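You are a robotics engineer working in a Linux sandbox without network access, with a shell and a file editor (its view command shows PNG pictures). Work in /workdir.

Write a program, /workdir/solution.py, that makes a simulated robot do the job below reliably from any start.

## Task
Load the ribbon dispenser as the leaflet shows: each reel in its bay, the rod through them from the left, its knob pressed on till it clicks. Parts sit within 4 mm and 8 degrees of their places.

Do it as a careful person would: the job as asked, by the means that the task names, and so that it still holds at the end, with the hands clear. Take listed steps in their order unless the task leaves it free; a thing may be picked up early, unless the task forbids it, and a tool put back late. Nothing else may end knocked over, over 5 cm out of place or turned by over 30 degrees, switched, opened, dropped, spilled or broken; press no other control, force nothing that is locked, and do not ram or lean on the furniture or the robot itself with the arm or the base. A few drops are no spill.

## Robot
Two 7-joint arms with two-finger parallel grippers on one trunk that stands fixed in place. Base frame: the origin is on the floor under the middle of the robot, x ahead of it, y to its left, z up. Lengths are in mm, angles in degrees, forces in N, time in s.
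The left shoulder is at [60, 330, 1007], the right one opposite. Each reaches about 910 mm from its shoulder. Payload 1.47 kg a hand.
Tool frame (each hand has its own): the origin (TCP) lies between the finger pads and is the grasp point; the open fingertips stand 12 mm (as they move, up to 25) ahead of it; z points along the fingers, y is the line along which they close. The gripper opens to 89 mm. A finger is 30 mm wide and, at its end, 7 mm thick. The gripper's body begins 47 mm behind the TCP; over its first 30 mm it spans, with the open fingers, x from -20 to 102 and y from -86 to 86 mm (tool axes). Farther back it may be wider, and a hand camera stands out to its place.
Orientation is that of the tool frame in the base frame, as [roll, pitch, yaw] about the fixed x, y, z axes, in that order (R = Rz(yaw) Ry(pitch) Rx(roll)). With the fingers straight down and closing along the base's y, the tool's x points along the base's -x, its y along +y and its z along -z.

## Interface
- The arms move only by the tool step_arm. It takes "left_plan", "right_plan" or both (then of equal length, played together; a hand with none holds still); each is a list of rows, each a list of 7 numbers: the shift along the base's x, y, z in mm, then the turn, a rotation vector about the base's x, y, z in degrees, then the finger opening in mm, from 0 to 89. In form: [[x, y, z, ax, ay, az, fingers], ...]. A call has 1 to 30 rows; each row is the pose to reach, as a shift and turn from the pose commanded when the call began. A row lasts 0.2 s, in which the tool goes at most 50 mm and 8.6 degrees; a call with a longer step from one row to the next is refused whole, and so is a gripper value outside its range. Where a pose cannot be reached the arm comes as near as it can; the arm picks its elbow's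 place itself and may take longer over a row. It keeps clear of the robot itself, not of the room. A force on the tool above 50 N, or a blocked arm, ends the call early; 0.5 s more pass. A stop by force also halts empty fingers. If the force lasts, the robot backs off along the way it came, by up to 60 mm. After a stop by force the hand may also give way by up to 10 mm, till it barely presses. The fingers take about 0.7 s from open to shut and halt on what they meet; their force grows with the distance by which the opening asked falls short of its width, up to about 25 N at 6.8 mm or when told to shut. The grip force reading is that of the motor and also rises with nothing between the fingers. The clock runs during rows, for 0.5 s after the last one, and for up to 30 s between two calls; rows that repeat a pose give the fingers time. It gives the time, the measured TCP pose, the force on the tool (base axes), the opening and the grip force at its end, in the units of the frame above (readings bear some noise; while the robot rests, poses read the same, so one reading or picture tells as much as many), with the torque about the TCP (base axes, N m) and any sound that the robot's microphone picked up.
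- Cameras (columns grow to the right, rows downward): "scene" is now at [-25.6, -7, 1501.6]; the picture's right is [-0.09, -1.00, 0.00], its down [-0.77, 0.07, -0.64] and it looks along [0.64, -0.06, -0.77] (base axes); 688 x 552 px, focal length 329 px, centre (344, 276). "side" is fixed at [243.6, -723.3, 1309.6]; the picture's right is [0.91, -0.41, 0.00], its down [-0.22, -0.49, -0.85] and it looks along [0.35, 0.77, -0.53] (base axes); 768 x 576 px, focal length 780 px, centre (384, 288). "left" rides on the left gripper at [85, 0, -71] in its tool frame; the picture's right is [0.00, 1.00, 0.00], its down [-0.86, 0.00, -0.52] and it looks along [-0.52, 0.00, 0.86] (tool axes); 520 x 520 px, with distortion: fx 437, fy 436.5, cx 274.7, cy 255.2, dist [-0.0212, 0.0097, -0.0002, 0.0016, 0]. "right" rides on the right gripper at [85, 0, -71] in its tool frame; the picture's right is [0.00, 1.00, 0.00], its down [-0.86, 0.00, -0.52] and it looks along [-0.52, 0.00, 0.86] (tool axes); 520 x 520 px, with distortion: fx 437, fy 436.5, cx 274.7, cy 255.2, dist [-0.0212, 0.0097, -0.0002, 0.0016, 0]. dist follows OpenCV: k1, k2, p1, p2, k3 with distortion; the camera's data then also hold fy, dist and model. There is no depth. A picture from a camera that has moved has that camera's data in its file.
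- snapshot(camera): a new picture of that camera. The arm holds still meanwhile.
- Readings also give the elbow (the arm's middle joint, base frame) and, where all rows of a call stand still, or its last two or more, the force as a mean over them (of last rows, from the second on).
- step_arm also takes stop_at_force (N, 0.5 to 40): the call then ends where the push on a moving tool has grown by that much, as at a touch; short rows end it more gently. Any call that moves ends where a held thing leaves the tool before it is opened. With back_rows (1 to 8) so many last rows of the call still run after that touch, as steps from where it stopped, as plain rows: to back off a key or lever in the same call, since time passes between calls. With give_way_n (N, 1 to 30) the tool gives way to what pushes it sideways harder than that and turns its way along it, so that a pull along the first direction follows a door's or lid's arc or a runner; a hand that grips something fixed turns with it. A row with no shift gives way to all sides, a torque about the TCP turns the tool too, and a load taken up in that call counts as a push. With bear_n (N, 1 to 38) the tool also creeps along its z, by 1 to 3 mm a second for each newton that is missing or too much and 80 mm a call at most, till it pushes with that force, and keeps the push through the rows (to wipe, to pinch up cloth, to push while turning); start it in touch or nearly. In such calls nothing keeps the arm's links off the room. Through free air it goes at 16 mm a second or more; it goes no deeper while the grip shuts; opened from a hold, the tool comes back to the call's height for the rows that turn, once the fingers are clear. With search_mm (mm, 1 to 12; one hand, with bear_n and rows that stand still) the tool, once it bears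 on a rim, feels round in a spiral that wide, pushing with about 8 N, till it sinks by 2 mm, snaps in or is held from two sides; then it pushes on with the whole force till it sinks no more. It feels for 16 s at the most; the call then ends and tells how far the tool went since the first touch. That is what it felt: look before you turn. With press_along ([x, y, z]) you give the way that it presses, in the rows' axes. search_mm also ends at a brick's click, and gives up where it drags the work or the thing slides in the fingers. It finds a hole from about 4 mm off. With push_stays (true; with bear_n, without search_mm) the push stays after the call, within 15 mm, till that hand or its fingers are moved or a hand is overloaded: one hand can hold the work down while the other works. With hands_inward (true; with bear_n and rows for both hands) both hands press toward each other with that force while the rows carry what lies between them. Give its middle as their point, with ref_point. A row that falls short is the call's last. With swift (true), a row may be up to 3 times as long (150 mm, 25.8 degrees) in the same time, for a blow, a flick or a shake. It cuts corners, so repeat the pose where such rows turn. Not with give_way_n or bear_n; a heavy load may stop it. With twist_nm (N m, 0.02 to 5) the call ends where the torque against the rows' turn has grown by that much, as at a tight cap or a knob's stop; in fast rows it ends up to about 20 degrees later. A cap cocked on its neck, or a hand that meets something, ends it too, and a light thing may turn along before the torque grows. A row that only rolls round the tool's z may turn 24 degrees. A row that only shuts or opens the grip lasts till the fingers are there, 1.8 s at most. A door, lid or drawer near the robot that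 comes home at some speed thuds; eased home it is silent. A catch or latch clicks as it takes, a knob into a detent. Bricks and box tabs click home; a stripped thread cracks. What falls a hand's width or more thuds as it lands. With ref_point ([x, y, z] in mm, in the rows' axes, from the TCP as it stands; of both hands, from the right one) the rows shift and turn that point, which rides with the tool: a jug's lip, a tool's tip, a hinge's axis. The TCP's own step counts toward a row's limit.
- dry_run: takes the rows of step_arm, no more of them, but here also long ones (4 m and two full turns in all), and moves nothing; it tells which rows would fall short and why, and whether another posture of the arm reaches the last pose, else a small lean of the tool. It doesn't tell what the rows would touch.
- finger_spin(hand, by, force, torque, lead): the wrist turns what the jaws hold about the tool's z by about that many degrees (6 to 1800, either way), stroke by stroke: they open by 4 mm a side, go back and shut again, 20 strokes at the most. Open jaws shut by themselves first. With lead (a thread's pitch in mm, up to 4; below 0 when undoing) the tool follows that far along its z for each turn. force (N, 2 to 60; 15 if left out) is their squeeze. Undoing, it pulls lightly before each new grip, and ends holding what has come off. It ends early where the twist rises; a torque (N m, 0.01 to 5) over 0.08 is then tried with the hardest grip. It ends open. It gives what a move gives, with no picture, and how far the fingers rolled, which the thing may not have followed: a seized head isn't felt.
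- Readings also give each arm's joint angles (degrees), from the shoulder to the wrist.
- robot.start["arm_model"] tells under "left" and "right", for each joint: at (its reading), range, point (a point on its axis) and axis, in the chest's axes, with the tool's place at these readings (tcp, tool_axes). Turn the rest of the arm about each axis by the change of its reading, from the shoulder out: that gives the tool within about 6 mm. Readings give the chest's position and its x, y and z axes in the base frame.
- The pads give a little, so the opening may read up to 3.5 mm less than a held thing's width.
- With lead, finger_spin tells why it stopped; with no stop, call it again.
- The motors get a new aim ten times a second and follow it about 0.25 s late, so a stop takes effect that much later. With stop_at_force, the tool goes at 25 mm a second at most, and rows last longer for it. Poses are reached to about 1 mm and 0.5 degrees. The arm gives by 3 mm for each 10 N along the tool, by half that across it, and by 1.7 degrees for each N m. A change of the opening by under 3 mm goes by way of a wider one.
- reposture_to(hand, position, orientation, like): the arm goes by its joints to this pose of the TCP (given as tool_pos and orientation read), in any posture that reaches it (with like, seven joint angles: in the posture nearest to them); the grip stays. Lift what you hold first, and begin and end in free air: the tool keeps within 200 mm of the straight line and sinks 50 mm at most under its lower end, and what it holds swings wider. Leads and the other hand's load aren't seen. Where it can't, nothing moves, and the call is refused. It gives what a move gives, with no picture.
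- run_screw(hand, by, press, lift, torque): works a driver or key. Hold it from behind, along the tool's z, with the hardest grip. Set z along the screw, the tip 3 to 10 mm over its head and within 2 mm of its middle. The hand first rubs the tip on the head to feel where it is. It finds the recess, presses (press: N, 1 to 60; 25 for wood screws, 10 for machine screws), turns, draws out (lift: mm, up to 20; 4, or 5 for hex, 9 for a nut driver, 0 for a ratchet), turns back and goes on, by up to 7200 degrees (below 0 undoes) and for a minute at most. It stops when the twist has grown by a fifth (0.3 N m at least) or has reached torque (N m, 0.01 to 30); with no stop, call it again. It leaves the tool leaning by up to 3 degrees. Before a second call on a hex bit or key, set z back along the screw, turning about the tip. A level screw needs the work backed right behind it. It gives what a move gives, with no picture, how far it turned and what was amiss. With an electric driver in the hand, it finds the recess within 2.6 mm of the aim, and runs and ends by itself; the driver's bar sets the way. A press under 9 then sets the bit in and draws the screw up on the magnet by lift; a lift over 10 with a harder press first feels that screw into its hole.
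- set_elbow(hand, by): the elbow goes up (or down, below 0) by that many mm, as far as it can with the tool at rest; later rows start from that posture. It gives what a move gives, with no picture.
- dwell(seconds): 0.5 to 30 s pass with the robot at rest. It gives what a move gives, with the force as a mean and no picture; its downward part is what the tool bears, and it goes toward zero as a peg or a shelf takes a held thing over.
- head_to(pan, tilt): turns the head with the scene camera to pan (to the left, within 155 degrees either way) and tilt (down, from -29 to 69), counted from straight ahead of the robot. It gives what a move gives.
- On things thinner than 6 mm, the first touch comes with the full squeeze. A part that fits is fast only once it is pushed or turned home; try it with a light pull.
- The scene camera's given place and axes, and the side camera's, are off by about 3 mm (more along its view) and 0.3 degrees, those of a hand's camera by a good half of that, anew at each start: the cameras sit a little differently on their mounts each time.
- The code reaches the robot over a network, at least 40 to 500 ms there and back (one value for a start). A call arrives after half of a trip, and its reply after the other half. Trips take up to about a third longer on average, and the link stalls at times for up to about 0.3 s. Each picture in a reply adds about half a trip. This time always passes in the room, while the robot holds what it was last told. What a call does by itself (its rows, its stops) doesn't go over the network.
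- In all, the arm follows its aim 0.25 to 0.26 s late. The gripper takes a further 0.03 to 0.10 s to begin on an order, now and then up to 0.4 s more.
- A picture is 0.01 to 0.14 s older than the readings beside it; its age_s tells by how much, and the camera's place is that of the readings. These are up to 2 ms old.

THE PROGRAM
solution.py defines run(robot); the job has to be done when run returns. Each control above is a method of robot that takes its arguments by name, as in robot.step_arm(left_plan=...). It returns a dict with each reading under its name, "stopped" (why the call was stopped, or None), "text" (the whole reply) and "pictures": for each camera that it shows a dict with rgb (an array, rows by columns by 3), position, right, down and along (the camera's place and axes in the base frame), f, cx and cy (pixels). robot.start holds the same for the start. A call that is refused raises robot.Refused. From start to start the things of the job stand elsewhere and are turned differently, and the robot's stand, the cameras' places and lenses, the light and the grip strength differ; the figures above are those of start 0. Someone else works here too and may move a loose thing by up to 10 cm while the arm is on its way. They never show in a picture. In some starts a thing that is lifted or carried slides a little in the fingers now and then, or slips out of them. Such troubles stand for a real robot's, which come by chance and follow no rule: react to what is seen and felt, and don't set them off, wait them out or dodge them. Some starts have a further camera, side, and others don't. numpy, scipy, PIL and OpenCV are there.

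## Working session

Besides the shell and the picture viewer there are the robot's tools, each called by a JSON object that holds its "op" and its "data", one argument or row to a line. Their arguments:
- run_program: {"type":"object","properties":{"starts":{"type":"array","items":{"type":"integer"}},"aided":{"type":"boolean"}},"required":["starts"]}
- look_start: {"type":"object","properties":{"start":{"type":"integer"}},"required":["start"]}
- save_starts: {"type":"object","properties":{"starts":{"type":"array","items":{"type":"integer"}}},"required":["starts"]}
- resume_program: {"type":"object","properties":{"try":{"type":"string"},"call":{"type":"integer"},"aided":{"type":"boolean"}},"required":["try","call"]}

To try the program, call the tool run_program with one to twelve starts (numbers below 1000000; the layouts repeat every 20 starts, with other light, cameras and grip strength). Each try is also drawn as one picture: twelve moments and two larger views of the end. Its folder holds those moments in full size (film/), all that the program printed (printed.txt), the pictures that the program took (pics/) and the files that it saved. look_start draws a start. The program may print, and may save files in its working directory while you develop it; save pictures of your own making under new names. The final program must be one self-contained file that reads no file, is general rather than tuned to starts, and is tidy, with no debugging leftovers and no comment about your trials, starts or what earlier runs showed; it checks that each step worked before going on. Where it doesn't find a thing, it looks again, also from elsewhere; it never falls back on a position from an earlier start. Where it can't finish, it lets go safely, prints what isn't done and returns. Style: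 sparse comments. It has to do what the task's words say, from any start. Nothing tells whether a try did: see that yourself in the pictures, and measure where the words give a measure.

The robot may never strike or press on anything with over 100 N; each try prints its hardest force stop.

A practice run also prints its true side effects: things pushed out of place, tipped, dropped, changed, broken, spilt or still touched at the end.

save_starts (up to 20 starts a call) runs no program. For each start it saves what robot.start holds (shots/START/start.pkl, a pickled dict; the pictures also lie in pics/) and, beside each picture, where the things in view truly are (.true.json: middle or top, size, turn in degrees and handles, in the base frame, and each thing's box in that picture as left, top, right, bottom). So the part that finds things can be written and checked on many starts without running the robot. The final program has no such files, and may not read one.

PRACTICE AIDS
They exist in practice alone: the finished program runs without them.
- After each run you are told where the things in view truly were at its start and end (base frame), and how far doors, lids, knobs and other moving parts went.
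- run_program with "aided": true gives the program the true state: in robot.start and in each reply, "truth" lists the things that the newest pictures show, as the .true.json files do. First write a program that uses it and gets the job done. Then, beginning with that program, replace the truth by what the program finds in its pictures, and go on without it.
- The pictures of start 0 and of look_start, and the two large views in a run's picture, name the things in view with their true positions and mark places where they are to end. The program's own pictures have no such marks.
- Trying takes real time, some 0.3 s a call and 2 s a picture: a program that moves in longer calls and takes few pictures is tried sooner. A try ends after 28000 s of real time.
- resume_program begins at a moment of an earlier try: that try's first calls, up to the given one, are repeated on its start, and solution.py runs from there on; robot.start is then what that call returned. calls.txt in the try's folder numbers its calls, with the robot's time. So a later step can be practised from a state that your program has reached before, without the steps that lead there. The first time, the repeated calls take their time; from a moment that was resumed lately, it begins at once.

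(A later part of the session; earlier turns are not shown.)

```bash
cd /workdir && cat dev/p1_geom.py
```

```text
"""Loads the ribbon dispenser: three reels into their bays, the rod from the left, then the knob."""
import collections
import contextlib
import functools
import itertools

import cv2
import numpy as np
from scipy.spatial import ConvexHull
from scipy.spatial.transform import Rotation

X, Y, Z = np.eye(3)
TABLE, CELL = 740.0, 4
GRID = np.arange(330, 900, CELL), np.arange(-600, 500, CELL)

# The stand's x runs from its left wall to its right one; the x of a round part is its axis.
WALL, HOLE, SEAT = 54.5, 52.0, 49.5
REEL, KNOB, SHAFT = 27.0, 11.0, 4.0
SHOULDER, TIP = 12.0, 138.5
HOME = TIP - SHOULDER


class Trouble(Exception):
    pass


def turn(v):
    return cv2.Rodrigues(np.radians(np.asarray(v, float)))[0]


def angles(R):
    return Rotation.from_matrix(R).as_rotvec(degrees=True)


def wrap(a):
    return (a + 180) % 360 - 180


def size(v):
    return np.linalg.norm(v, axis=-1)


def unit(v):
    return v / (size(v)[..., None] + 1e-9)


def heading(v):
    return np.degrees(np.arctan2(v[1], v[0]))


def between(a, b):
    return np.degrees(np.arctan2(size(np.cross(a, b)), a @ b))


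def swing(a, b):
    """The least rotation that takes direction a to direction b."""
    return turn(unit(np.cross(a, b)) * between(a, b))


def lattice(*ranges):
    return np.stack(np.meshgrid(*ranges, indexing='ij'), -1).reshape(-1, len(ranges))


CELLS = lattice(*GRID, [TABLE])


class Pose:
    def __init__(self, p=(0, 0, 0), R=np.eye(3)):
        self.p, self.R = np.array(p, float), np.array(R, float)

    def __matmul__(self, other):
        if isinstance(other, Pose):
            return Pose(self @ other.p, self.R @ other.R)
        return np.asarray(other, float) @ self.R.T + self.p

    def __add__(self, shift):
        return Pose(self.p + shift, self.R)

    def inv(self):
        return Pose(-self.p @ self.R, self.R.T)

    def nudged(self, step):
        return Pose(self.p + step[:3], turn(step[3:]) @ self.R)

    def step_to(self, other):
        return np.r_[other.p - self.p, angles(other.R @ self.R.T)]

    def near(self, other, mm, degrees):
        step = self.step_to(other)
        return size(step[:3]) < mm and size(step[3:]) < degrees

    @property
    def axis(self):
        return self.R[:, 0]

    @property
    def yaw(self):
        return heading(self.axis)


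def cell(points):
    return tuple(np.searchsorted(GRID[i][:-1], points[..., i] - CELL / 2) for i in (0, 1))


def flat(p, yaw):
    return Pose(p, turn(yaw * Z))


class Shape:
    """Convex solids, with points along the edges that a camera can see on them."""

    def __init__(self, step=2.0):
        self.step = step
        self.solids, self.cones = [], []
        self.points = self.tangents = self.corners = self.skin = self.moat = np.zeros((0, 3))

    def add(self, points, tangents):
        self.points = np.r_[self.points, points]
        self.tangents = np.r_[self.tangents, np.broadcast_to(tangents, points.shape)]

    def spread(self, a, b):
        n = max(1, int(size(b - a) / self.step + 0.3))
        return a + np.outer((np.arange(n) + 0.5) / n, b - a)

    def line(self, a, b):
        a, b = np.array(a, float), np.array(b, float)
        self.add(self.spread(a, b), unit(b - a))

    def ring(self, x, r, z=0.0, n=None):
        n = n or int(6.3 * r / self.step) + 6
        t = np.arange(n) * 2 * np.pi / n
        c, s = np.cos(t), np.sin(t)
        return np.c_[np.full(n, x), r * c, z + r * s], np.c_[0 * t, -s, c]

    def solid(self, corners):
        self.solids.append(np.unique(ConvexHull(corners).equations.round(5), axis=0))
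        self.corners = np.r_[self.corners, corners]

    def prism(self, x0, x1, outline, edges=True):
        a, b = (np.c_[np.full(len(outline), x), outline] for x in (x0, x1))
        self.solid(np.r_[a, b])
        for i in range(len(outline) if edges else 0):
            for p, q in ((a[i - 1], a[i]), (b[i - 1], b[i]), (a[i], b[i])):
                if max(p[2], q[2]) > 0:
                    self.line(p, q)

    def box(self, x0, x1, y0, y1, z0, z1, edges=True):
        self.prism(x0, x1, [(y0, z0), (y1, z0), (y1, z1), (y0, z1)], edges)

    def lathe(self, profile, rings):
        self.solid(np.vstack([self.ring(x, r, n=20)[0] for x, r in profile]))
        self.cones += list(zip(profile, profile[1:]))
        for i in rings:
            self.add(*self.ring(*profile[i]))

    def edges(self, eye):
        """Fixed edges, and the outlines of round surfaces as seen from eye."""
        points, tangents = [self.points], [self.tangents]
        for (x0, r0), (x1, r1) in self.cones:
            c = (r0 + (eye[0] - x0) * (r1 - r0) / (x1 - x0)) / (size(eye[1:]) + 1e-9)
            if abs(c) < 1:
                for t in np.arctan2(eye[2], eye[1]) + np.array([-1, 1]) * np.arccos(c):
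                    out = np.array([0, np.cos(t), np.sin(t)])
                    a, b = x0 * X + r0 * out, x1 * X + r1 * out
                    points.append(self.spread(a, b))
                    tangents.append(np.broadcast_to(unit(b - a), points[-1].shape))
        return np.vstack(points), np.vstack(tangents)

    def hides(self, eye, points, grow=-0.25):
        hidden = np.zeros(len(points), bool)
        for planes in self.solids:
            start = planes[:, :3] @ eye + planes[:, 3] - grow
            rate = (points - eye) @ planes[:, :3].T + 1e-9
            t = -start / rate
            hidden |= np.where(rate < 0, t, 0).max(1) < np.where(rate > 0, t, 1).min(1)
        return hidden

    def distance(self, points):
        return min((points @ s[:, :3].T + s[:, 3]).max(1).min() for s in self.solids)


class Body:
    """A thing of the job; one that is held or loaded rides with its carrier."""

    level, half, tilt, sure, berth, height = False, 11.0, 10, 0.42, 0.0, 50.0
    headings = 20, 50, -10, 90, -50, -90, 130, 170, -160, -130

    def __init__(self, name, step):
        self.name, self.shape = name, Shape(step)
        self.local, self.carrier, self.by_ends, self.cramped, self.laid = None, None, False, False, []

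    @property
    def pose(self):
        return self.carrier.pose @ self.local if self.carrier else self.local

    @pose.setter
    def pose(self, pose):
        self.local = self.carrier.pose.inv() @ pose if self.carrier else pose

    @property
    def held(self):
        return bool(self.carrier) and (not isinstance(self.carrier, Body) or self.carrier.held)

    @property
    def width(self):
        return round(2 * (self.half if self.by_ends else self.radius))

    def ride(self, carrier):
        pose, self.carrier = self.pose, carrier
        self.pose = pose

    def drop(self):
        x, y, z = self.pose.p
        self.pose = flat((x, y, TABLE if self.level else min(z, TABLE + HOLE)), self.pose.yaw)


class Stand(Body):
    level, radius, middle, sure, height, tint = True, 45.0, 25.0, 0.35, 75.0, (0.21, -0.33, 0.09, 0.13)

    def __init__(self):
        super().__init__('stand', 2.5)
        s = self.shape
        s.box(-68, 68, -42, 42, 0, 13)
        for side, divider in ((-1, -23.3), (1, 15.35)):
            s.box(side * 44.5, side * WALL, -19.8, 19.8, 13, 67.7)
            rail = [(9.2, 13), (30, 13), (30, 35.3), (26.1, 35.3), (9.2, 21.1)]
            s.prism(-44.4, 44.4, np.array(rail) * (side, 1))
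            s.box(divider - 1.4, divider + 1.4, -30, 30, 13, 41.7)
            for x in (44.5, WALL):
                s.add(*s.ring(side * x, 5.8, HOLE))
        self.foot = lattice(np.linspace(-68, 68, 9), np.linspace(-42, 42, 5), [0])
        s.skin = np.r_[lattice(np.linspace(-62, 62, 9), [-36, 36], [11]),
                       lattice([-51, 51], [-14, 0, 14], [25, 66])]

    def lies(self):
        return [(turn(yaw * Z), [0.0]) for yaw in range(0, 360, 6)]


class Leaflet(Body):
    level, radius, middle, berth, tint = True, 130.0, 130.0, 11.0, (0.04, -0.08, 0.07, 0.08)

    def __init__(self):
        super().__init__('leaflet', 8.0)
        s = self.shape
        s.prism(-210, 210, [(0, 0), (143, 265), (195, 265), (195, 0)], edges=False)
        face = [(-209, 0, 1), (-209, 143, 265), (209, 143, 265), (209, 0, 1)]
        for i in range(4):
            s.line(face[i - 1], face[i])
        s.skin = np.array([(x, 143 * t, 265 * t) for x, t in lattice(np.linspace(-195, 195, 9), [0.04, 0.45, 0.95])])


class Reel(Body):
    radius, middle, sunk, berth, height = REEL, 35.0, 17.0, 1.2, 74.0

    def __init__(self, name, width, bay, tint):
        super().__init__(name, 2.5)
        self.half, self.place, self.tint = width / 2, Pose((bay, 0, SEAT)), tint
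        s, inner = self.shape, self.half - 1.5
        for side in (-1, 1):
            s.lathe(sorted([(side * self.half, REEL), (side * inner, REEL)]), [0, 1])
            for r in (5.7, 8.8, 16):
                s.add(*s.ring(side * self.half, r))
        s.lathe([(-inner, 24.2), (inner, 24.2)], [0, 1])
        s.skin = np.vstack([s.ring(x * inner, 22, n=12)[0] for x in (-1, 0, 1)])

    def lies(self):
        rolling = [(turn(yaw * Z), [27, 38, 50]) for yaw in range(0, 180, 10)]
        leaning = [(turn(yaw * Z) @ turn(pitch * Y), [30, 48, 66, 84])
                   for yaw in range(0, 360, 20) for pitch in (25, 55)]
        return rolling + leaning + [(turn(90 * Y), self.half + np.array([0, 12, 24, 42, 66]))]


class Rod(Body):
    radius, middle, sunk, tint, tilt = KNOB, 22.0, 1.5, (0.03, -0.05, 0.06, 0.08), 20
    place, headings = Pose((-WALL - SHOULDER, 0, HOLE - 0.5)), (-90, -60, -120, -30, -150, 90, 60, 120)

    def __init__(self):
        super().__init__('rod', 2.5)
        s = self.shape
        s.lathe([(-12, 7.8), (-9.3, KNOB), (9.3, KNOB), (SHOULDER, 7.8)], [0, 1, 2, 3])
        s.lathe([(SHOULDER, SHAFT), (TIP - 6.4, SHAFT), (TIP, 1.8)], [])
        s.add(*s.ring(TIP, 1.8, n=16))
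        s.skin = np.r_[s.ring(-6, 7, n=6)[0], s.ring(6, 7, n=6)[0], np.outer(np.linspace(20, 130, 12), X)]
        s.moat = np.r_[lattice(np.linspace(25, 125, 6), [-9, 9], [0]), lattice([-6, 6], [-16, 16], [0])]

    def lies(self):
        slopes = ((1.5, [12, 26, 51]), (-14, [12]), (12, [36]))
        return [(turn(yaw * Z) @ turn(pitch * Y), heights) for yaw in range(0, 360, 3) for pitch, heights in slopes]


class Knob(Body):
    """Its hole opens toward its x."""

    radius, middle, sunk, sure, tint = KNOB, 20.0, 6.0, 0.36, (-0.68, -0.03, 0.2, 0.1)
    place = flat((WALL + 13.5, 0, HOLE - 0.7), 180)

    def __init__(self):
        super().__init__('knob', 1.5)
        s = self.shape
        s.lathe([(-12, 8.1), (-9.1, KNOB), (9.1, KNOB), (12, 8.1)], [0, 1, 2, 3])
        s.skin = np.r_[s.ring(-8, 8.5, n=8)[0], s.ring(8, 8.5, n=8)[0]]

    def lies(self):
        rolling = [(turn(yaw * Z), [11, 23, 51]) for yaw in range(0, 180, 15)]
        leaning = [(turn(yaw * Z) @ turn(45 * Y), [14]) for yaw in range(0, 360, 20)]
        return rolling + leaning + [(turn(90 * Y), [12, 22])]
```

```bash
cd /workdir && cat dev/p2_see.py; cat dev/l.py dev/m.py dev/sum.py dev/h.py
```

```text
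from p1_geom import *  #IMPORT


class Camera:
    """How a camera is off its given place, and its colour cast; till these are measured, it is rough."""

    def __init__(self, rough=False):
        self.error, self.tinge, self.rough = Pose(), np.zeros(2), rough


class View:
    """One picture, with the means to find and measure bodies in it."""

    def __init__(self, picture, camera, given, bodies, hands):
        self.camera, self.given, self.bodies, self.hands = camera, given, bodies, hands
        self.f = np.array([picture['f'], picture.get('fy', picture['f'])], float)
        self.c = np.array([picture['cx'], picture['cy']], float)
        rgb = np.asarray(picture['rgb'], np.float32)
        self.extent = np.array(rgb.shape[1::-1])
        if 'dist' in picture:
            K = np.r_[np.c_[np.diag(self.f), self.c], [Z]]
            maps = cv2.initUndistortRectifyMap(K, np.array(picture['dist'], float), None, K,
                                               rgb.shape[1::-1], cv2.CV_32FC1)
            rgb = cv2.remap(rgb, *maps, cv2.INTER_CUBIC, borderMode=cv2.BORDER_REPLICATE).clip(0, 255)
        self.rgb = rgb  #DEV
        self.light = cv2.GaussianBlur((rgb / 255) ** 2.2, (0, 0), 0.7)
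        log = np.log(cv2.GaussianBlur(rgb, (0, 0), 0.9) + 10)
        self.chroma, self.bright = log[..., ::2] - log[..., 1:2] - camera.tinge, log.mean(2)
        self.colours = {}

    @property
    def pose(self):
        return self.given @ self.camera.error

    def project(self, points):
        q = self.pose.inv() @ points
        return q[..., :2] / np.maximum(q[..., 2:], 1) * self.f + self.c

    def cast(self, pixel, z):
        pose = self.pose
        ray = pose.R @ np.r_[(pixel - self.c) / self.f, 1]
        return pose.p + ray * (z - pose.p[2]) / min(ray[2], -0.05)

    def scale(self, point):
        return self.f[0] / max((self.pose.inv() @ point)[2], 50)

    def sample(self, image, uv):
        u, v = np.clip(np.round(uv), 0, self.extent - 1).astype(int).T
        return image[v, u]

    def shows(self, points, *but):
        eye, uv = self.pose.p, self.project(points)
        seen = ((uv > 5) & (uv < self.extent - 6)).all(1)
        covers = [(b.shape, b.pose, -0.25) for b in self.bodies if b.local and b not in but]
        for shape, pose, grow in covers + [(shape, pose, 1.5) for shape, pose in self.hands]:
            back = pose.inv()
            seen[seen] = ~shape.hides(back @ eye, back @ points[seen], grow)
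        return seen

    def probe(self, image, body, points):
        points = body.pose @ points
        return self.sample(image, self.project(points[self.shows(points, body)]))

    def outline(self, body, pose, alone=False):
        """The body's edge points that should show, their pixels and their normals in the picture."""
        eye = pose.inv() @ self.pose.p
        points, tangents = body.shape.edges(eye)
        seen = ~body.shape.hides(eye, points)
        if not alone:
            seen[seen] = self.shows(pose @ points[seen], body)
        points, ahead = pose @ points[seen], pose @ (points + 0.1 * tangents)[seen]
        uv = self.project(points)
        return points, uv, unit(self.project(ahead) - uv)[:, ::-1] * (-1, 1)

    def edges(self, uv, normal, reach):
        """How far along each normal the four clearest edges lie, and how clear they are."""
        offsets = np.arange(-reach - 1.5, reach + 1.6, 0.5)
        profile = 0
        for aside in (-1.5, 0, 1.5):
            at = (uv + aside * normal[:, ::-1] * (-1, 1))[:, None] + offsets[:, None] * normal[:, None]
            at = at.astype(np.float32)
            profile += cv2.remap(self.light, at[..., 0], at[..., 1], cv2.INTER_CUBIC,
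                                 borderMode=cv2.BORDER_REPLICATE)
        slope = size(profile[:, 2:] - profile[:, :-2])
        before, here, after = slope[:, :-2], slope[:, 1:-1], slope[:, 2:]
        contrast = here / (size(profile[:, 2:-2]) + 0.1)
        clear = np.where((here >= before) & (here > after), contrast / (contrast + 0.08), 0)
        exact = offsets[2:-2] + 0.25 * np.clip((before - after) / (before - 2 * here + after - 1e-9), -1, 1)
        best = np.argsort(-clear, 1)[:, :4]
        return np.take_along_axis(exact, best, 1), np.take_along_axis(clear, best, 1)

    def colour(self, tint):
        """How like a tint each pixel is: log red/green, log blue/green, and the spread of both."""
        if tint not in self.colours:
            like = np.clip(2 - size((self.chroma - tint[:2]) / tint[2:]), 0, 1)
            if size(tint[:2]) < 0.2:
                like *= np.clip((self.bright - np.percentile(self.bright, 80) + 0.9) * 2, 0, 1)
            self.colours[tint] = like.astype(np.float32)
        return self.colours[tint]

    def table(self, near):
        """The pixels that have the colour of the table top round a point."""
        cells = lattice(*[np.arange(-120, 121, 6)] * 2, [0]) + (*near[:2], TABLE)
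        chroma = self.sample(self.chroma, self.project(cells[self.shows(cells)]))
        if len(chroma) < 50:
            raise Trouble('the table does not show')
        greenest = chroma[chroma[:, 0] <= np.percentile(chroma[:, 0], 40)]
        return size((self.chroma - np.median(greenest, 0)) / (0.08, 0.12)) < 1

    def vacancy(self, target):
        """A test for points near target: do they keep clear of all that shows and has no model?"""
        table = self.table(target.pose.p)
        known = [b for b in self.bodies if b is target or b.local and (b.level or b.carrier)]

        def bare(points):
            uv = self.project(points)
            free = self.sample(table, uv) | ((uv < 0) | (uv > self.extent)).any(1)
            for shape, pose in [(b.shape, b.pose) for b in known] + self.hands:
                free[~free] = shape.hides(pose.inv() @ self.pose.p, pose.inv() @ points[~free], 3)
            return free

        def vacant(points):
            for share in (0, 0.5, 1):
                points = points[~bare(points - share * np.outer(points[:, 2] - TABLE, Z))]
            return len(points) < 3
        return vacant

    def match(self, body):
        """From 0 to 1: how well the picture bears out the body's pose."""
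        _, uv, normal = self.outline(body, body.pose)
        skin, moat = (self.probe(self.colour(body.tint), body, points) for points in (body.shape.skin, body.shape.moat))
        if len(uv) < 15 or not body.level and (body.pose @ body.shape.corners)[:, 2].min() < TABLE - 8:
            return 0.0
        offset, clear = self.edges(uv, normal, 2)
        tinted = min(1, 0.3 + 1.4 * (skin.sum() + 0.5) / (len(skin) + 1))
        apart = 1 - 0.5 * moat.sum() / (len(moat) + 1)
        return (clear * np.exp(-0.5 * offset ** 2)).max(1).mean() * tinted * apart

    def spots(self, body, near, within, most):
        """Places on the table where there is a patch of the body's colour and size."""
        family = [b for b in self.bodies if body in (b, b.carrier)]
        like, r = np.max([self.colour(b.tint) for b in family], 0), body.radius * self.scale(near)
        patch = cv2.GaussianBlur(like, (0, 0), 0.6 * r) - cv2.GaussianBlur(like, (0, 0), 1.5 * r)
        peaks = (patch > 0.06) & (patch >= cv2.dilate(patch, np.ones((int(r) * 2 + 1,) * 2)))
        v, u = np.nonzero(peaks)
        places = [self.cast(np.array([u[i], v[i]]), TABLE + body.middle) for i in np.argsort(-patch[v, u])]
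        places = [p for p in places if size((p - near)[:2]) < within]
        return [p for p in places if self.shows(p[None] + 8 * Z, *family)[0]][:most]

    def evidence(self, body, blur):
        """Maps of edges in eight directions, and one of the body's colour."""
        feature = np.dstack([self.bright, 1.5 * self.chroma]).astype(np.float32)
        gx, gy = (cv2.Sobel(feature, cv2.CV_32F, *d) / 8 for d in ((1, 0), (0, 1)))
        along = [size(gx * np.cos(t) + gy * np.sin(t)) for t in np.arange(8) * np.pi / 8]
        maps, kernel = [], np.ones((int(blur) * 2 + 1,) * 2)
        for i in range(8):
            edge = np.maximum(along[i] - along[i - 4], 0).astype(np.float32)
            maps.append(cv2.GaussianBlur(cv2.dilate(edge / (edge + 0.03), kernel), (0, 0), blur))
        return np.array(maps + [self.colour(body.tint)])

    def guesses(self, body, maps, spot, lies, span, step):
        """The best place round a spot for each way the body may lie."""
        camera, found = self.pose, []
        square = lattice(*[np.arange(-span, span + 0.1, step)] * 2, [0])
        for R, heights in lies:
            rise = body.middle if isinstance(body, Stand) else 0
            centres = [self.cast(self.project(spot), TABLE + h + rise) - rise * Z for h in heights]
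            places = np.vstack([square + c for c in centres])
            pose = Pose(np.mean(centres, 0), R)
            points, _, normal = self.outline(body, pose, alone=True)
            skip = len(points) // 100 + 1
            kind = np.round(np.arctan2(normal[::skip, 1], normal[::skip, 0]) * 8 / np.pi).astype(int) % 8
            n, m = len(kind), len(body.shape.skin)
            spokes = (np.r_[points[::skip], pose @ body.shape.skin] - pose.p) @ camera.R
            q = (camera.inv() @ places).astype(np.float32)[:, None] + spokes.astype(np.float32)
            u, v = (np.clip(q[..., i] / q[..., 2] * self.f[i] + self.c[i] + 0.5, 0, self.extent[i] - 1).astype(int)
                    for i in (0, 1))
            score = maps[np.r_[kind, [8] * m], v, u] @ np.r_[[1 / n] * n, [0.4 / m] * m]
            found.append((score.max(), Pose(places[score.argmax()], R)))
        return found

    def choose(self, body, guesses, reach, needed):
        before, best = body.local, (needed, None)
        for _, pose in sorted(guesses, key=lambda guess: -guess[0])[:6]:
            body.pose = pose
            fit([body], [self], (reach + 3, 4, 2))
            best = max(best, (self.match(body), body.local), key=lambda pair: pair[0])
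        body.local = best[1] or before
        self.best = best[0]  #DEV
        return best[1] is not None

    def find(self, body, near, within, needed):
        step = 4.0 if body.level else 2.5
        blur = max(1.0, 0.5 * step * self.scale(near))
        maps, guesses = self.evidence(body, blur), []
        for spot in self.spots(body, near, within, 6 if isinstance(body, Rod) else 2):
            guesses += self.guesses(body, maps, spot, body.lies(), 0.7 * body.radius, step)
        return self.choose(body, guesses, max(3, 2 * blur), needed)

    def find_near(self, body, rotations, needed):
        middle = body.pose.p
        lies = [(R, middle[2] - TABLE + np.array([-5, 0, 5])) for R in rotations]
        guesses = self.guesses(body, self.evidence(body, 3), middle, lies, 16, 2)
        return self.choose(body, guesses, 6, needed)

    def hole(self, knob):
        """Above 0 if the end of the knob that faces the camera is the one with the hole."""
        eye = knob.pose.inv() @ self.pose.p
        inner, outer = (self.sample(self.bright, self.project(knob.pose @ knob.shape.ring(12 * np.sign(eye[0]), r)[0]))
                        for r in (2.5, 6.6))
        return np.median(outer) - np.median(inner) - 0.15

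    def find_leaflet(self, leaflet, near):
        lies = [(turn(yaw * Z), [0.0]) for yaw in range(-105, -74, 3)]
        guesses = self.guesses(leaflet, self.evidence(leaflet, 1.5), near, lies, 220, 6)
        return self.choose(leaflet, guesses, 3, 0.4)


def best_step(J, offsets, clear, prior, moved, reach):
    """Of many starting points, the step that lays the most model edges on picture edges."""
    n, k = J.shape
    outer = (J[:, :, None] * J[:, None]).reshape(n, -1)
    scatter = np.linalg.cholesky(np.linalg.inv(J.T @ J * k / n / (reach / 2) ** 2 + 4 * np.diag(prior)))
    steps = np.random.default_rng(0).normal(size=(60 if reach > 2 else 1, k)) @ scatter.T
    steps[0] = 0
    for width in np.geomspace(max(0.8, reach / 3), 0.7, 7):
        miss = (offsets - (steps @ J.T)[..., None]).astype(np.float32)
        like = clear * np.exp(-0.5 * (miss / np.float32(width)) ** 2)
        pick = like.argmax(2)[..., None]
        miss, weight = (np.take_along_axis(a, pick, 2)[..., 0] for a in (miss, like))
        stiffness = (weight @ outer).reshape(-1, k, k) + np.diag(prior)
        steps += np.linalg.solve(stiffness, ((weight * miss) @ J - prior * (moved + steps))[..., None])[..., 0]
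    return steps[(weight.sum(1) - (moved + steps) ** 2 @ prior).argmax()]


def fit(bodies, views, reaches=(5, 3, 2), camera=None):
    """Moves the bodies, and the camera on its mount if one is given, till model and picture edges agree."""
    n = 6 * len(bodies)
    rough = not camera and any(view.camera.rough for view in views)
    slack = [(20, 20, 4 if rough else 0.001, 0.001, 0.001, 20) if b.level else (10, 10, 10, 8, 8, 8) for b in bodies]
    for body in bodies:
        if body.level and not rough:
            body.drop()
    prior = 1 / np.r_[np.ravel(slack), [2.5] * 3 + [0.2] * 3 if camera else []] ** 2
    for reach in reaches:
        found = []
        for view, (i, body) in itertools.product(views, enumerate(bodies)):
            points, uv, normal = view.outline(body, body.pose)
            if len(uv):
                q, lean = view.pose.inv() @ points, normal * view.f
                pull = np.c_[lean, -(lean * q[:, :2]).sum(1) / q[:, 2]] / q[:, 2:]
                outer = pull @ view.pose.R.T
                J = np.zeros((len(uv), len(prior)))
                J[:, 6 * i:6 * i + 6] = np.c_[outer, np.radians(np.cross(points - body.pose.p, outer))]
                if view.camera is camera:
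                    J[:, n:] = -np.c_[pull, np.radians(np.cross(q, pull))]
                found.append((J, *view.edges(uv, normal, reach)))
        if not found:
            return
        moved = np.r_[np.zeros(n), Pose().step_to(camera.error) if camera else []]
        step = best_step(*map(np.vstack, zip(*found)), prior, moved, reach)
        for body, pose in [(b, b.pose.nudged(step[6 * i:6 * i + 6])) for i, b in enumerate(bodies)]:
            body.pose = pose
        if camera:
            camera.error = camera.error @ Pose().nudged(step[n:])


def fingertip(gap):
    return np.interp(gap, (0, 22, 54, 62, 75, 89), (24.5, 25, 22.2, 21, 17.5, 12))


def hand_boxes(gap):
    """The gripper as boxes in the tool frame; the first two are the ends of the fingers."""
    tip, y = fingertip(gap), gap / 2
    boxes = [(-15, 15, y, y + 7, tip - 22, tip), (-15, 15, y, y + 17, tip - 45, tip - 16),
             (-20, 20, y, y + 42, -80, tip - 45)]
    boxes = [(x0, x1, side * y0, side * y1, z0, z1) for x0, x1, y0, y1, z0, z1 in boxes for side in (1, -1)]
    return boxes + [(-40, 40, -50, 50, -110, -60), (-50, 50, -50, 50, -300, -100),
                    (-78, -40, -30, 30, -155, -95), (50, 102, -16, 16, -100, -55)]


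def hand_shape(gap, parts):
    shape = Shape()
    for box in hand_boxes(gap)[:parts]:
        shape.box(*box, edges=False)
    return shape


@functools.lru_cache(None)
def hand_points(gap):
    return np.vstack([lattice(*[np.linspace(a, b, int(abs(b - a) / (6 if i < 2 else 20)) + 2)
                                for a, b in np.reshape(box, (3, 2))]) for i, box in enumerate(hand_boxes(gap))])
import sys,re
run,a,b=sys.argv[1],int(sys.argv[2]),int(sys.argv[3]); w=int(sys.argv[4]) if len(sys.argv)>4 else 150; n=0
for l in open(f'/workdir/runs/{run}/log.txt'):
    if l.startswith('  '): n=int(l.split()[0])
    if a<=n<=b and 'snapshot' not in l: print(re.sub(r'\s+',' ',l).replace('array','').replace('[ ','[').replace('. ',' ')[:w])
import sys,glob,cv2,numpy as np
d=glob.glob(f'/workdir/runs/{sys.argv[1]}')[0]
ims=[]
for p in sys.argv[2:]:
    f=sorted(glob.glob(d+'/'+p+'*'))
    f=[x for x in f if x.endswith(('png','jpg'))]
    if not f: print('no',p); continue
    im=cv2.imread(f[0]); s=520/im.shape[0]; im=cv2.resize(im,None,fx=s,fy=s,interpolation=cv2.INTER_AREA)[:520,:690]
    cv2.putText(im,f[0].split('/')[-1],(5,15),0,.5,(255,255,255),1); ims.append(im)
w=max(i.shape[1] for i in ims); c=3 if w<=520 and len(ims)!=4 else 2; c=min(c,len(ims)); r=(len(ims)+c-1)//c
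S=np.zeros((520*r,w*c,3),np.uint8)
for k,i in enumerate(ims): S[520*(k//c):520*(k//c)+i.shape[0],w*(k%c):w*(k%c)+i.shape[1]]=i
cv2.imwrite('/workdir/v/a.png',S)
import sys,glob,re,numpy as np,collections
for n in sys.argv[1:]:
  for d in sorted(glob.glob(f'/workdir/runs/{n}_*')):
    L=open(d+'/log.txt').read().splitlines()
    calls=[l for l in L if l.startswith('  ')]
    t=[l.split()[1] for l in calls if l.split()[1]!='None'][-1]
    M=collections.defaultdict(list)
    for l in L:
        m=re.match(r'(\w+).*?(stand|red|pink|purple|rod|knob|leaflet)( reel)? \[.*?match \[([^\]]*)\]',l)
        if m: M[m[2]]+=list(map(float,m[4].split()))
    print(d.split('/')[-1],'t',t,'calls',calls[-1].split()[0],' '.join(f'{k}:{np.median(v):.2f}/{np.sort(v)[:2].round(2)}' for k,v in M.items()))
    last=''
    for l in L:
        if l.startswith('  '): last=l.split()[0]
        if l.startswith(('TROUBLE','slid','CHAOS')) or 'heard' in l: print('    ',last,l[:60] if l.startswith('hole') else (l[:150] if 'heard' not in l else l[:30]+l[l.index("{'heard"):]))
    print('    END',' '.join(re.sub(r'\s+',' ',l[4:]) for l in L if l.startswith('END')))
import sys; sys.path.insert(0,'/workdir/dev')
import os; os.chdir('/workdir/v')
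import builtins, pickle, json, time
import numpy as np
for n in ('dev_call','dev_note','dev_print','dev_image','dev_trouble'): setattr(builtins,n,lambda *a,**k:None)
from p4_job import *
np.set_printoptions(suppress=True,linewidth=200,precision=1)
class Fake:
    class Refused(Exception): pass
    def __init__(s,n): s.start=pickle.load(open(f'/workdir/shots/{n}/start.pkl','rb'))
    def snapshot(s,camera): return s.start
def things(n):
    T={}
    for cam in('scene','left','right','side'):
        try:
            for t in json.load(open(f'/workdir/shots/{n}/pics/000_{cam}.true.json'))['things']: T[t['name']+(str(t['size'][2]) if 'reel' in t['name'] else '')]=t
        except FileNotFoundError: pass
    return list(T.values())
def world(n):
    from tu import truth
    j=Job(Fake(n)); T=things(n)
    for b in j.bodies: b.local=truth(T,b)
    v=j.snap.__func__
    hands=[(hand_shape(a.gap,10),a.pose) for a in j.arms]
    p=j.link.readings['pictures']['scene']; j.overview=View(p,Camera(),camera_pose(p),j.bodies,hands)
    if not j.leaflet.local: j.overview.find_leaflet(j.leaflet,j.stand.pose.p+150*X)
    return j

import glob,re
def shot(run,call):
    d=glob.glob(f'/workdir/runs/{run}')[0]
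    snaps=[int(l.split()[0]) for l in open(d+'/calls.txt') if 'snapshot' in l]
    f=[x for x in sorted(glob.glob(d+'/pics/*.png')) if not os.path.basename(x).startswith('000')][snaps.index(call)]
    p=json.load(open(f[:-3]+'json')); p['rgb']=cv2.imread(f)[...,::-1].copy()
    return p,json.load(open(f'{d}/read{call:03d}.json'))
def logged(run,call):
    """job with the state that the log shows at that call"""
    d=glob.glob(f'/workdir/runs/{run}')[0]
    j=Job(Fake(int(d.split('start')[1])%20)); num=lambda s:np.array(s.split(),float)
    order=[]
    for l in open(d+'/log.txt'):
        if l.startswith('  '):
            if int(l.split()[0])>call: break
            if 'snapshot' in l: cam=l.split()[3]
            continue
        m=re.search(r'(stand|red reel|pink reel|purple reel|rod|knob|leaflet) \[([^\]]*)\] yaw (\S+) pitch (\S+) match \[([^\]]*)\](.*)',l)
        if not m: continue
        if l.startswith('calibrate'):
            a=getattr(j,cam); a.camera=Camera(); a.camera.error=Pose().nudged(num(l[l.index('[')+1:l.index(']')]))
        b=[b for b in j.bodies if b.name==m[1]][0]
        if num(m[5]).min()<0.33: continue
        b.carrier=None; b.local=Pose(num(m[2]),turn(float(m[3])*Z)@turn(-float(m[4])*Y))
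        if l.startswith('verify'): b.ride(j.stand)
    return j
def replay(j,run,call,arm=None):
    p,r=shot(run,call); rd=dict(r['read']); rd['pictures']={arm.name if arm else 'scene':p}
    j.link.robot.dwell=lambda seconds:rd; j.link.robot.snapshot=lambda camera:rd
    j.link.readings=rd
    for a in j.arms: a.aim=a.pose
    return j.snap(arm)
def show(v,*bodies,name='a'):
    im=cv2.resize(v.rgb.astype(np.uint8),None,fx=2,fy=2,interpolation=cv2.INTER_CUBIC)
    for b in bodies:
        for q in v.outline(b,b.pose)[1]: cv2.circle(im,tuple(np.round(q*2+.5).astype(int).tolist()),1,(255,255,0),-1)
    cv2.imwrite(f'/workdir/v/{name}.png',im[...,::-1])
```

```bash
cd /workdir && sed -n 418,470p dev/p4_job.py; python dev/sum.py 020 | cut -c1-170
```

```text
    def grasp(self, body, arms, uses):
        """Takes a part for one of its uses or, failing that, in a way that lets it be laid down better."""
        view = self.examine(body, arms[0])
        origin, resorts = body.pose, {arm: self.resorts(body, arm) for arm in self.nearest(body.pose.p)}
        direct = [(arm, False, uses) for arm in arms]
        relays = [(arm, by_ends, resorts[arm][n]) for n in range(5) for by_ends in (False, True) for arm in resorts]
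        for ways, body.cramped in itertools.product((direct + relays[:8], relays[8:]), (False, True)):
            for arm, body.by_ends, way in ways:
                if self.pick(arm, body, view, way):
                    arm.origin = origin if way is uses and abs(origin.axis[2]) < 0.12 else None
                    return
        self.tried, body.local = [], None
        raise Trouble(f'no hand can grip the {body.name}')

    def fetch(self, body, arms, uses):
        """Has one of arms hold a part for one of its uses, if need be by way of the table; gives both."""
        for _ in range(4):
            self.grasp(body, arms, uses)
            arm = body.carrier
            for margin, (n, pose) in itertools.product((1.9, 0.3), enumerate(uses(body.local) if arm in arms else [])):
                if arm.reaches(pose, 0.5) and self.fits(body, pose, margin):
                    return arm, n
            self.unload(arm)
        raise Trouble(f'the {body.name} cannot be turned the right way')

    def examine(self, body, hand):
        """Finds a part and the reels beside it; of the knob, also the end with the hole."""
        self.survey()
        arm, view = self.locate(body, hand)
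        for reel in self.reels:
            if reel is not body and not reel.carrier and not self.search(reel, view, body.pose.p):
                if reel.local and view.shows(reel.pose.p[None], reel)[0]:
                    reel.local = None
        for _ in range(2 if body is self.knob else 0):
            pose = body.pose
            close = self.look(arm, pose.p, pose.yaw if arm.sense * pose.axis[1] < 0 else pose.yaw + 180, 190, 48)
            if not self.search(body, close, pose.p) or size(pose.p - body.pose.p) > 14:
                raise Trouble('the knob is not where it was')
            fit([body], [view, close])
            self.face_knob(close)
            if abs(body.pose.axis @ close.pose.R[:, 2]) > 0.4:
                break
        return view

    def face_knob(self, view):
        """Tells the knob's two ends apart; gives whether they were the other way round."""
        knob = self.knob
        wrong = (view.hole(knob) > 0) != (knob.pose.axis @ (view.pose.p - knob.pose.p) > 0)
        if wrong:
            knob.pose = knob.pose @ flat((0, 0, 0), 180)
        dev_note(f'hole {view.hole(knob):.2f}', knob, view)  #DEV
        return wrong

020_start10 t 1400.0 calls 605 leaflet:0.70/[0.7] stand:0.53/[0.2  0.35] red:0.64/[0.6  0.61] pink:0.70/[0.63 0.65] purple:0.68/[0.61 0.63] rod:0.29/[0.11 0.12]
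     155 CHAOS purple reel [633.42 -68.18 795.57] [30.76 -0.01 55.57] True
     156 TROUBLE the purple reel slipped out of the fingers
     246 CHAOS rod [632.21 120.95 792.69] [-158.3    -0.66   52.69] True
     247 TROUBLE the rod slipped out of the fingers
     274 TROUBLE the rod holds fast
     288 TROUBLE not in place: rod
     316 TROUBLE the rod holds fast
     329 TROUBLE not in place: rod
     357 TROUBLE the rod holds fast
     370 TROUBLE not in place: rod
     399 TROUBLE the rod holds fast
     412 TROUBLE not in place: rod
     440 TROUBLE the rod holds fast
     454 TROUBLE not in place: rod
     481 TROUBLE the rod holds fast
     494 TROUBLE not in place: rod
     522 TROUBLE the rod holds fast
     535 TROUBLE not in place: rod
     563 TROUBLE the rod holds fast
     577 TROUBLE not in place: rod
     604 TROUBLE the rod holds fast
    END red reel [-34.55 -0.13 49.49] pink reel [-3.51 0.15 48.66] purple reel [31. 0.11 48.98] rod [-171.68 5. 30.01]
020_start11 t 1133.1 calls 417 leaflet:0.65/[0.65] stand:0.47/[0.18 0.4 ] red:0.60/[0.58 0.58] pink:0.61/[0.5  0.54] purple:0.64/[0.58 0.6 ] rod:0.70/[0.42 0.52]
     121 slid 0.54 pink reel [576.29 -55.55 813.39] yaw 90.39 pitch 0.20 match [0.54] ('local', array([ 1.  , -0.32, 13.84]), array([56.34,  0.17, 10.44])) ([5
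     226 CHAOS rod [574.52 116.89 790.23] [-176.48   -1.27   50.23] True
     227 TROUBLE the rod slipped out of the fingers
     249 TROUBLE the fingers met something at the rod
     270 TROUBLE the fingers met something at the rod
     293 TROUBLE the fingers met something at the rod
     315 TROUBLE the fingers met something at the rod
     335 TROUBLE the fingers met something at the rod
     348 TROUBLE no hand can grip the rod
     369 TROUBLE the fingers met something at the rod
     390 TROUBLE the fingers met something at the rod
     413 TROUBLE the fingers met something at the rod
    END red reel [-34.5 -0.17 48.95] pink reel [-3.42 0.4 48.14] purple reel [30.91 -0.29 48.48]
020_start12 t 1105.5 calls 543 leaflet:0.77/[0.77] stand:0.56/[0.15 0.44] red:0.62/[0.58 0.59] pink:0.66/[0.55 0.57] purple:0.63/[0.   0.55] rod:0.63/[0.49 0.52] knob:0.6
     121 CHAOS pink reel [582.35 -51.76 790.73] [-4.37  0.2  50.73] True
     122 TROUBLE the pink reel slipped out of the fingers
     276 CHAOS rod [582.96  49.96 792.79] [-106.5     0.42   52.79] True
     277 TROUBLE the rod slipped out of the fingers
     333 CHAOS rod [583.09  36.41 791.72] [-92.76   0.38  51.72] True
     334 TROUBLE the rod slipped out of the fingers
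     530   530 1078.3 right n3 [-0.  2.{'heard': 'snap'}
    END red reel [-35.16 0.03 49.09] pink reel [-4.05 0.14 48.78] purple reel [29.6 0.19 48.97] rod [-66.88 0.31 51.44] knob [69.83 0.66 50.15]
020_start17 t 1287.4 calls 496 leaflet:0.80/[0.8] stand:0.48/[0.06 0.06] red:0.65/[0.61 0.62] pink:0.66/[0.58 0.58] purple:0.66/[0.58 0.62] rod:0.64/[0.12 0.12]
     24 TROUBLE the stand is not where it was
     204 CHAOS rod [582.14 107.06 791.91] [-151.36   -0.43   51.91] True
     205 TROUBLE the rod slipped out of the fingers
     225 TROUBLE the fingers met something at the rod
     251 TROUBLE the rod holds fast
     266 TROUBLE not in place: rod
     292 TROUBLE the rod holds fast
     305 TROUBLE not in place: rod
     326 TROUBLE the fingers met something at the rod
     351 TROUBLE the rod holds fast
     366 TROUBLE not in place: rod
     393 TROUBLE the rod holds fast
     408 TROUBLE not in place: rod
     429 TROUBLE the fingers met something at the rod
     454 TROUBLE the rod holds fast
     469 TROUBLE not in place: rod
     495 TROUBLE the rod holds fast
    END red reel [-35.31 -0.2 49.02] pink reel [-3.6 -0.29 48.7 ] purple reel [31.27 -0.01 48.84] rod [-162.18 0.62 32.01]
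020_start18 t 884.9 calls 454 leaflet:0.78/[0.78] stand:0.54/[0.18 0.32] red:0.62/[0.55 0.58] pink:0.65/[0.58 0.59] purple:0.64/[0.59 0.62] rod:0.70/[0.15 0.56] knob:0.61
     193 CHAOS rod [623.47 193.57 791.46] [-192.1    -0.23   51.46] True
     194 TROUBLE the rod slipped out of the fingers
     252 CHAOS rod [625.3   96.65 791.71] [-95.38   0.61  51.71] True
     253 TROUBLE the rod slipped out of the fingers
     347 CHAOS knob [ 594.3  -128.25  795.73] [127.87 -32.23  55.73] True
     348 TROUBLE the knob slipped out of the fingers
     432   432 831.3 right n3 [-0.  2. {'heard': 'snap'}
    END red reel [-35.3 -0.17 49.5 ] pink reel [-3.2 -0.39 48.92] purple reel [30.24 -0.05 48.79] rod [-65.94 0.09 51.9 ] knob [67.15 0.35 51.39]
020_start2 t 1141.8 calls 471 leaflet:0.78/[0.78] stand:0.51/[0.21 0.22] red:0.61/[0.56 0.59] pink:0.64/[0.56 0.57] purple:0.63/[0.58 0.62] rod:0.64/[0.08 0.11] knob:0.66
     94 CHAOS pink reel [615.67   9.23 827.11] [-3.95  0.1  87.11] True
     95 TROUBLE the pink reel slipped out of the fingers
     206 CHAOS rod [570.71 172.57 791.92] [-173.69    0.36   51.92] True
     207 TROUBLE the rod slipped out of the fingers
     233 TROUBLE the rod holds fast
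     246 TROUBLE not in place: rod
     276 TROUBLE the rod holds fast
     288 TROUBLE not in place: rod
     316 CHAOS rod [566.28 195.47 758.98] [-196.92    3.91   18.98] True
     317 TROUBLE the rod slipped out of the fingers
     405 CHAOS knob [513.96   7.45 756.56] [-30.68 -97.32  16.56] True
     406 TROUBLE the knob slipped out of the fingers
     455   455 1105.8 right n3 [-0.5  1{'heard': 'snap'}
    END red reel [-35.01 -0.25 49.48] pink reel [-3.59 -0.24 49.22] purple reel [30.4 -0.05 49.42] rod [-65.84 -0.86 52.81] knob [67.69 -0.38 50.43]
020_start3 t 670.9 calls 273 leaflet:0.69/[0.69] stand:0.52/[0.22 0.46] red:0.58/[0.24 0.29] pink:0.08/[0. 0.] purple:0.65/[0.61 0.65]
     69 CHAOS red reel [642.21  36.64 853.15] [-35.18   1.17 113.15] False
     70 TROUBLE the red reel slipped out of the fingers
     152   152 355.7 right n7 [11.9 54.{'heard': 'thud'}
     152 CHAOS pink reel [638.5  -10.28 850.62] [ 11.77  -2.55 110.62] False
     153   153 357.2 right n3 [ 0.  0. {'heard': 'thud'}
     153 TROUBLE the pink reel slipped out of the fingers
     190 TROUBLE the pink reel was not found
     231 TROUBLE the pink reel was not found
     272 TROUBLE the pink reel was not found
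    END red reel [-35.32 -0.15 49.43]
020_start6 t 1291.4 calls 500 leaflet:0.79/[0.79] stand:0.47/[0.2 0.4] red:0.59/[0.52 0.53] pink:0.61/[0.   0.53] purple:0.62/[0.57 0.58] rod:0.69/[0.09 0.12]
     81 CHAOS red reel [602.37   8.44 796.46] [-36.02   0.86  56.46] True
     82 TROUBLE the red reel slipped out of the fingers
     148 CHAOS pink reel [601.32 -24.19 833.07] [-3.75  0.3  93.07] True
     149 TROUBLE the pink reel slipped out of the fingers
     263 CHAOS rod [604.09 136.97 791.67] [-165.06    0.87   51.67] True
     264 TROUBLE the rod slipped out of the fingers
     286 TROUBLE the fingers met something at the rod
     306 TROUBLE the fingers met something at the rod
     335 TROUBLE the rod holds fast
     350 TROUBLE not in place: rod
     371 TROUBLE the fingers met something at the rod
     391 TROUBLE the fingers met something at the rod
     413 TROUBLE the fingers met something at the rod
     440 TROUBLE the rod holds fast
     455 TROUBLE not in place: rod
     476 TROUBLE the fingers met something at the rod
     496 TROUBLE the fingers met something at the rod
    END red reel [-34.97 -0.03 49.21] pink reel [-3.1 0.41 48.57] purple reel [31.76 0.02 48.57]
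```

```bash
cd /workdir && python dev/l.py 020_start10 246 290 190; ls runs/020_start10/ | grep -E '^o2[5-8]' | tr '\n' ' '
```

```text
 246 489.2 left n7 [0.1 -11.5 0 0 0 0 33.9] 9 -> [631.9, 127.8, 810.9] F [0.11, 0.04, -0.19] gap 33.5 J [10 92 -64] 
CHAOS rod [632.21 120.95 792.69] [-158.3 -0.66 52.69] True 
 247 490.7 left n3 [0 0 0 0 0 0 41.] -> [631.9, 127.8, 810.9] F [0.0, 0.03, 0.04] gap 41.8 J [10 92 -64] 
TROUBLE the rod slipped out of the fingers 
 248 491.9 left n3 [0 0 0 0 0 0 41.] -> [631.9, 127.8, 810.9] F [-0.01, -0.3, -0.05] gap 41.8 J [10 92 -64] 
 249 493.1 right n3 [0.1 -0.2 0.2 -0.1 -0.1 -0.1 89 ] -> [530.6, -72.5, 934.0] F [-0.1, 0.07, 0.14] gap 88.7 J [38 136 146] 
 250 494.6 left n4 [0 0 47.7 0 -0 -0 41 ] -> [632.3, 127.0, 859.6] F [-0.02, 0.28, 0.27] gap 41.8 J [10 90 -65] 
 251 499.0 left n18 [-282.1 302.6 170.9 -1.1 -0.3 19.4 41 ] -> [350.6, 433.1, 1029.6] F [0.07, 0.1, -0.03] gap 41.8 J [-8 137 -85] 
 252 505.7 right n30 [52.4 41.8 -27.9 -28.2 0.7 144.7 89 ] -> [583.3, -32.0, 905.8] F [0.8, -0.2, -0.4] gap 88.7 J [43 74 -12] 
 253 510.7 right n22 [27.9 22.2 -14.8 4.7 -11.2 77.8 89 ] -> [610.8, -9.5, 891.5] F [0.19, -0.04, -0.01] gap 88.7 J [53 76 -79] 
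track stand [633.06 -37.1 740 ] yaw -89.85 pitch -0.00 match [0.5] ([633.0, -37.0, 774.0], -90.0, 0) 
 256 518.4 right n21 [-261 -420.7 138.6 1 0.1 -59.9 89 ] -> [351.1, -430.4, 1030.6] F [0.1, -0.05, 0.02] gap 88.7 J [29 136 -108] 
 257 520.0 reposture_to cpu 60 
 260 526.1 left n19 [259.5 -338.4 -142.5 1 -0.2 -60.1 89 ] -> [609.2, 92.4, 887.3] F [0.34, -0.1, 0.09] gap 88.9 J [11 92 -102] 
track rod [632.87 123.85 789.4 ] yaw -83.67 pitch -13.29 match [0.29] ([633.0, 63.0, 783.0], -55.0, 80) 
search rod [633.2 124.61 772.5 ] yaw -90.21 pitch 10.34 match [0.67] ([633.0, 63.0, 783.0], -55.0, 80) 
 263 540.7 left n13 [23.8 51.2 -48.1 -10.5 3.9 39.6 44 ] -> [634.2, 145.3, 839.1] F [-0.07, -0.14, 0.09] gap 43.7 J [7 96 -80] 
track rod [633.97 125.02 772.04] yaw -90.08 pitch 10.37 match [0.57] ([633.0, 63.0, 783.0], -55.0, 80) 
pick rod [633.96 125.47 770.96] yaw -90.10 pitch 9.95 match [0.56 0.66] ([633.0, 63.0, 783.0], -55.0, 80) 
 266 544.2 left n3 [0.3 -1.6 -20.5 0 0 0.3 44 ] -> [634.6, 143.1, 816.8] F [-0.11, 0.19, 0.05] gap 43.7 J [7 97 -80] 
 267 546.4 left n8 [-0.6 -5.6 -29.7 0 0 0 44 ] 4 -> [633.7, 136.4, 788.3] F [0.0, -0.1, -0.7] gap 43.7 J [8 97 -80] 
 268 547.4 left n2 [0.2 0.7 -0.8 0 0.1 -0 44 ] -> [633.6, 137.8, 787.0] F [0.3, 0.2, 0.3] gap 43.7 J [8 97 -80] 
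 269 549.1 left n3 [0 0 0 0 0 0 0.] -> [633.8, 137.6, 787.2] F [0.02, 0.12, 0.06] gap 21.4 J [8 97 -80] 
 270 551.8 left n11 [0 15.8 -2.8 0 0 0 0 ] 4 -> [634.0, 146.5, 785.6] F [0.2, 0.7, 0.0] gap 21.4 J [8 98 -81] stopped in row 10 (left hand): the force on the tool changed by as much as was a
pulled [-171.31 0.65 28.3 ] False 
 272 554.1 left n3 [-0.7 -0.1 -1.1 0.2 -0.1 0.3 0 ] -> [632.0, 146.0, 784.0] F [1.07, 0.12, 0.7] gap 21.4 J [8 98 -81] 
 273 555.6 left n3 [0 0 0 0 0 0 41.] -> [631.6, 145.9, 783.6] F [0.3, 0.02, -0.14] gap 41.0 J [7 98 -80] 
 274 557.2 left n5 [0 0 76.2 0 -0 0 41 ] -> [631.3, 147.3, 858.5] F [0.0, -0.07, 0.06] gap 41.0 J [8 96 -79] 
TROUBLE the rod holds fast 
 275 558.5 left n3 [-1 0.4 -1.1 0.2 0 0.2 41 ] -> [631.4, 148.3, 858.1] F [0.08, -0.12, 0.12] gap 41.0 J [8 96 -79] 
 276 559.7 right n3 [0 0.1 0.1 0 0 0 89 ] -> [350.1, -429.9, 1030.2] F [-0.07, -0.27, 0.03] gap 88.7 J [1 137 -90] 
 277 561.0 left n3 [0 0 2.1 -0 -0 0 41 ] -> [631.5, 147.4, 860.7] F [-0.06, -0.26, 0.04] gap 41.0 J [8 96 -79] 
 278 565.5 left n18 [-281.4 282.6 169.4 9.7 1.7 19.5 41 ] -> [349.8, 430.4, 1029.0] F [-0.07, 0.2, -0.06] gap 41.0 J [-8 137 -84] 
 279 570.4 right n21 [260.4 421 -138.9 -0.8 -0.2 60 89 ] -> [611.3, -9.5, 891.6] F [-0.12, 0.05, 0.04] gap 88.7 J [24 77 -90] 
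track stand [633.12 -36.42 740 ] yaw -89.77 pitch -0.00 match [0.5] ([633.0, -37.0, 774.0], -90.0, 0) 
track rod [636.29 26.97 781.29] yaw -90.03 pitch 1.17 match [0.28] ('local', ([-63.37, 3.42, 41.29]), ([57.28, -0.26, 1.17])) ([633.0, 71.0, 781.0], -55.0, 80) 
verify 0.0 rod [632.85 30.08 791.5 ] yaw -89.77 pitch -0.00 match [0.18] ('local', ([-66.5, 0 , 51.5]), ([57.3, 0 , 0 ])) ([633.0, 71.0, 781.0], -55.0, 80) 
 282 578.6 right n18 [46.1 -0.1 -0.2 -0 -0.1 -79.9 89 ] -> [657.4, -8.9, 891.7] F [-0.13, -0.28, 0.06] gap 88.7 J [9 57 -18] 
track stand [633.39 -36.45 740 ] yaw -89.49 pitch 0.00 match [0.49] ([633.0, -37.0, 774.0], -90.0, 0) 
track rod [631.44 28.91 788.68] yaw -88.90 pitch -1.08 match [0.23] ('local', ([-65.38, -1.37, 48.68]), ([57.28, 0.59, -1.08])) ([633.0, 71.0, 781.0], -55.0, 80) 
verify 0.0 rod [632.8 30.04 791.5 ] yaw -89.49 pitch 0.00 match [0.2] ('local', ([-66.5, 0 , 51.5]), ([57.3, 0 , 0 ])) ([633.0, 71.0, 781.0], -55.0, 80) 
 285 589.0 right n30 [-40.8 -55.8 -0.2 -0.1 0 -162.8 89 ] -> [615.7, -65.0, 890.1] F [-0.4, -0.3, 0.0] gap 88.7 J [-19 86 130] 
 286 590.6 right n5 [-1.8 -2.5 -0 0 0 -7.2 89 ] -> [614.0, -67.3, 891.3] F [0.31, 0.09, 0.18] gap 88.7 J [-20 87 137] 
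track stand [633.56 -36.59 740 ] yaw -89.48 pitch -0.00 match [0.54] ([633.0, -37.0, 774.0], -90.0, 0) 
track rod [633.46 29.73 795.19] yaw -89.34 pitch -0.44 match [0.23] ('local', ([-66.32, 0.51, 55.19]), ([57.29, 0.14, -0.44])) ([633.0, 71.0, 781.0], -55.0, 80) 
verify 0.0 rod [632.96 29.9 791.5 ] yaw -89.48 pitch -0.00 match [0.17] ('local', ([-66.5, 0 , 51.5]), ([57.3, 0 , 0 ])) ([633.0, 71.0, 781.0], -55.0, 80) 
TROUBLE not in place: rod 
 289 595.8 left n3 [-0.1 0.2 -0.5 -0 -0 0.1 41 ] -> [349.8, 430.4, 1028.9] F [-0.21, 0.2, -0.15] gap 41.0 J [-8 137 -84] 
 290 597.0 right n3 [-0.3 0 0 0.1 -0 0.2 89 ] -> [614.0, -67.3, 891.3] F [-0.03, -0.06, -0.23] gap 88.7 J [-20 87 137] 
o255_082_track_stand.jpg o259_room.png o262_083_track_rod.jpg o262_084_search_rod.jpg o265_085_track_rod.jpg o265_086_pick_rod.jpg o265_087_pick_rod.jpg o281_088_track_stand.jpg o281_089_track_rod.jpg o281_090_verify_rod.jpg o284_091_track_stand.jpg o284_092_track_rod.jpg o284_093_verify_rod.jpg o288_094_track_stand.jpg o288_095_track_rod.jpg o288_096_verify_rod.jpg 
```

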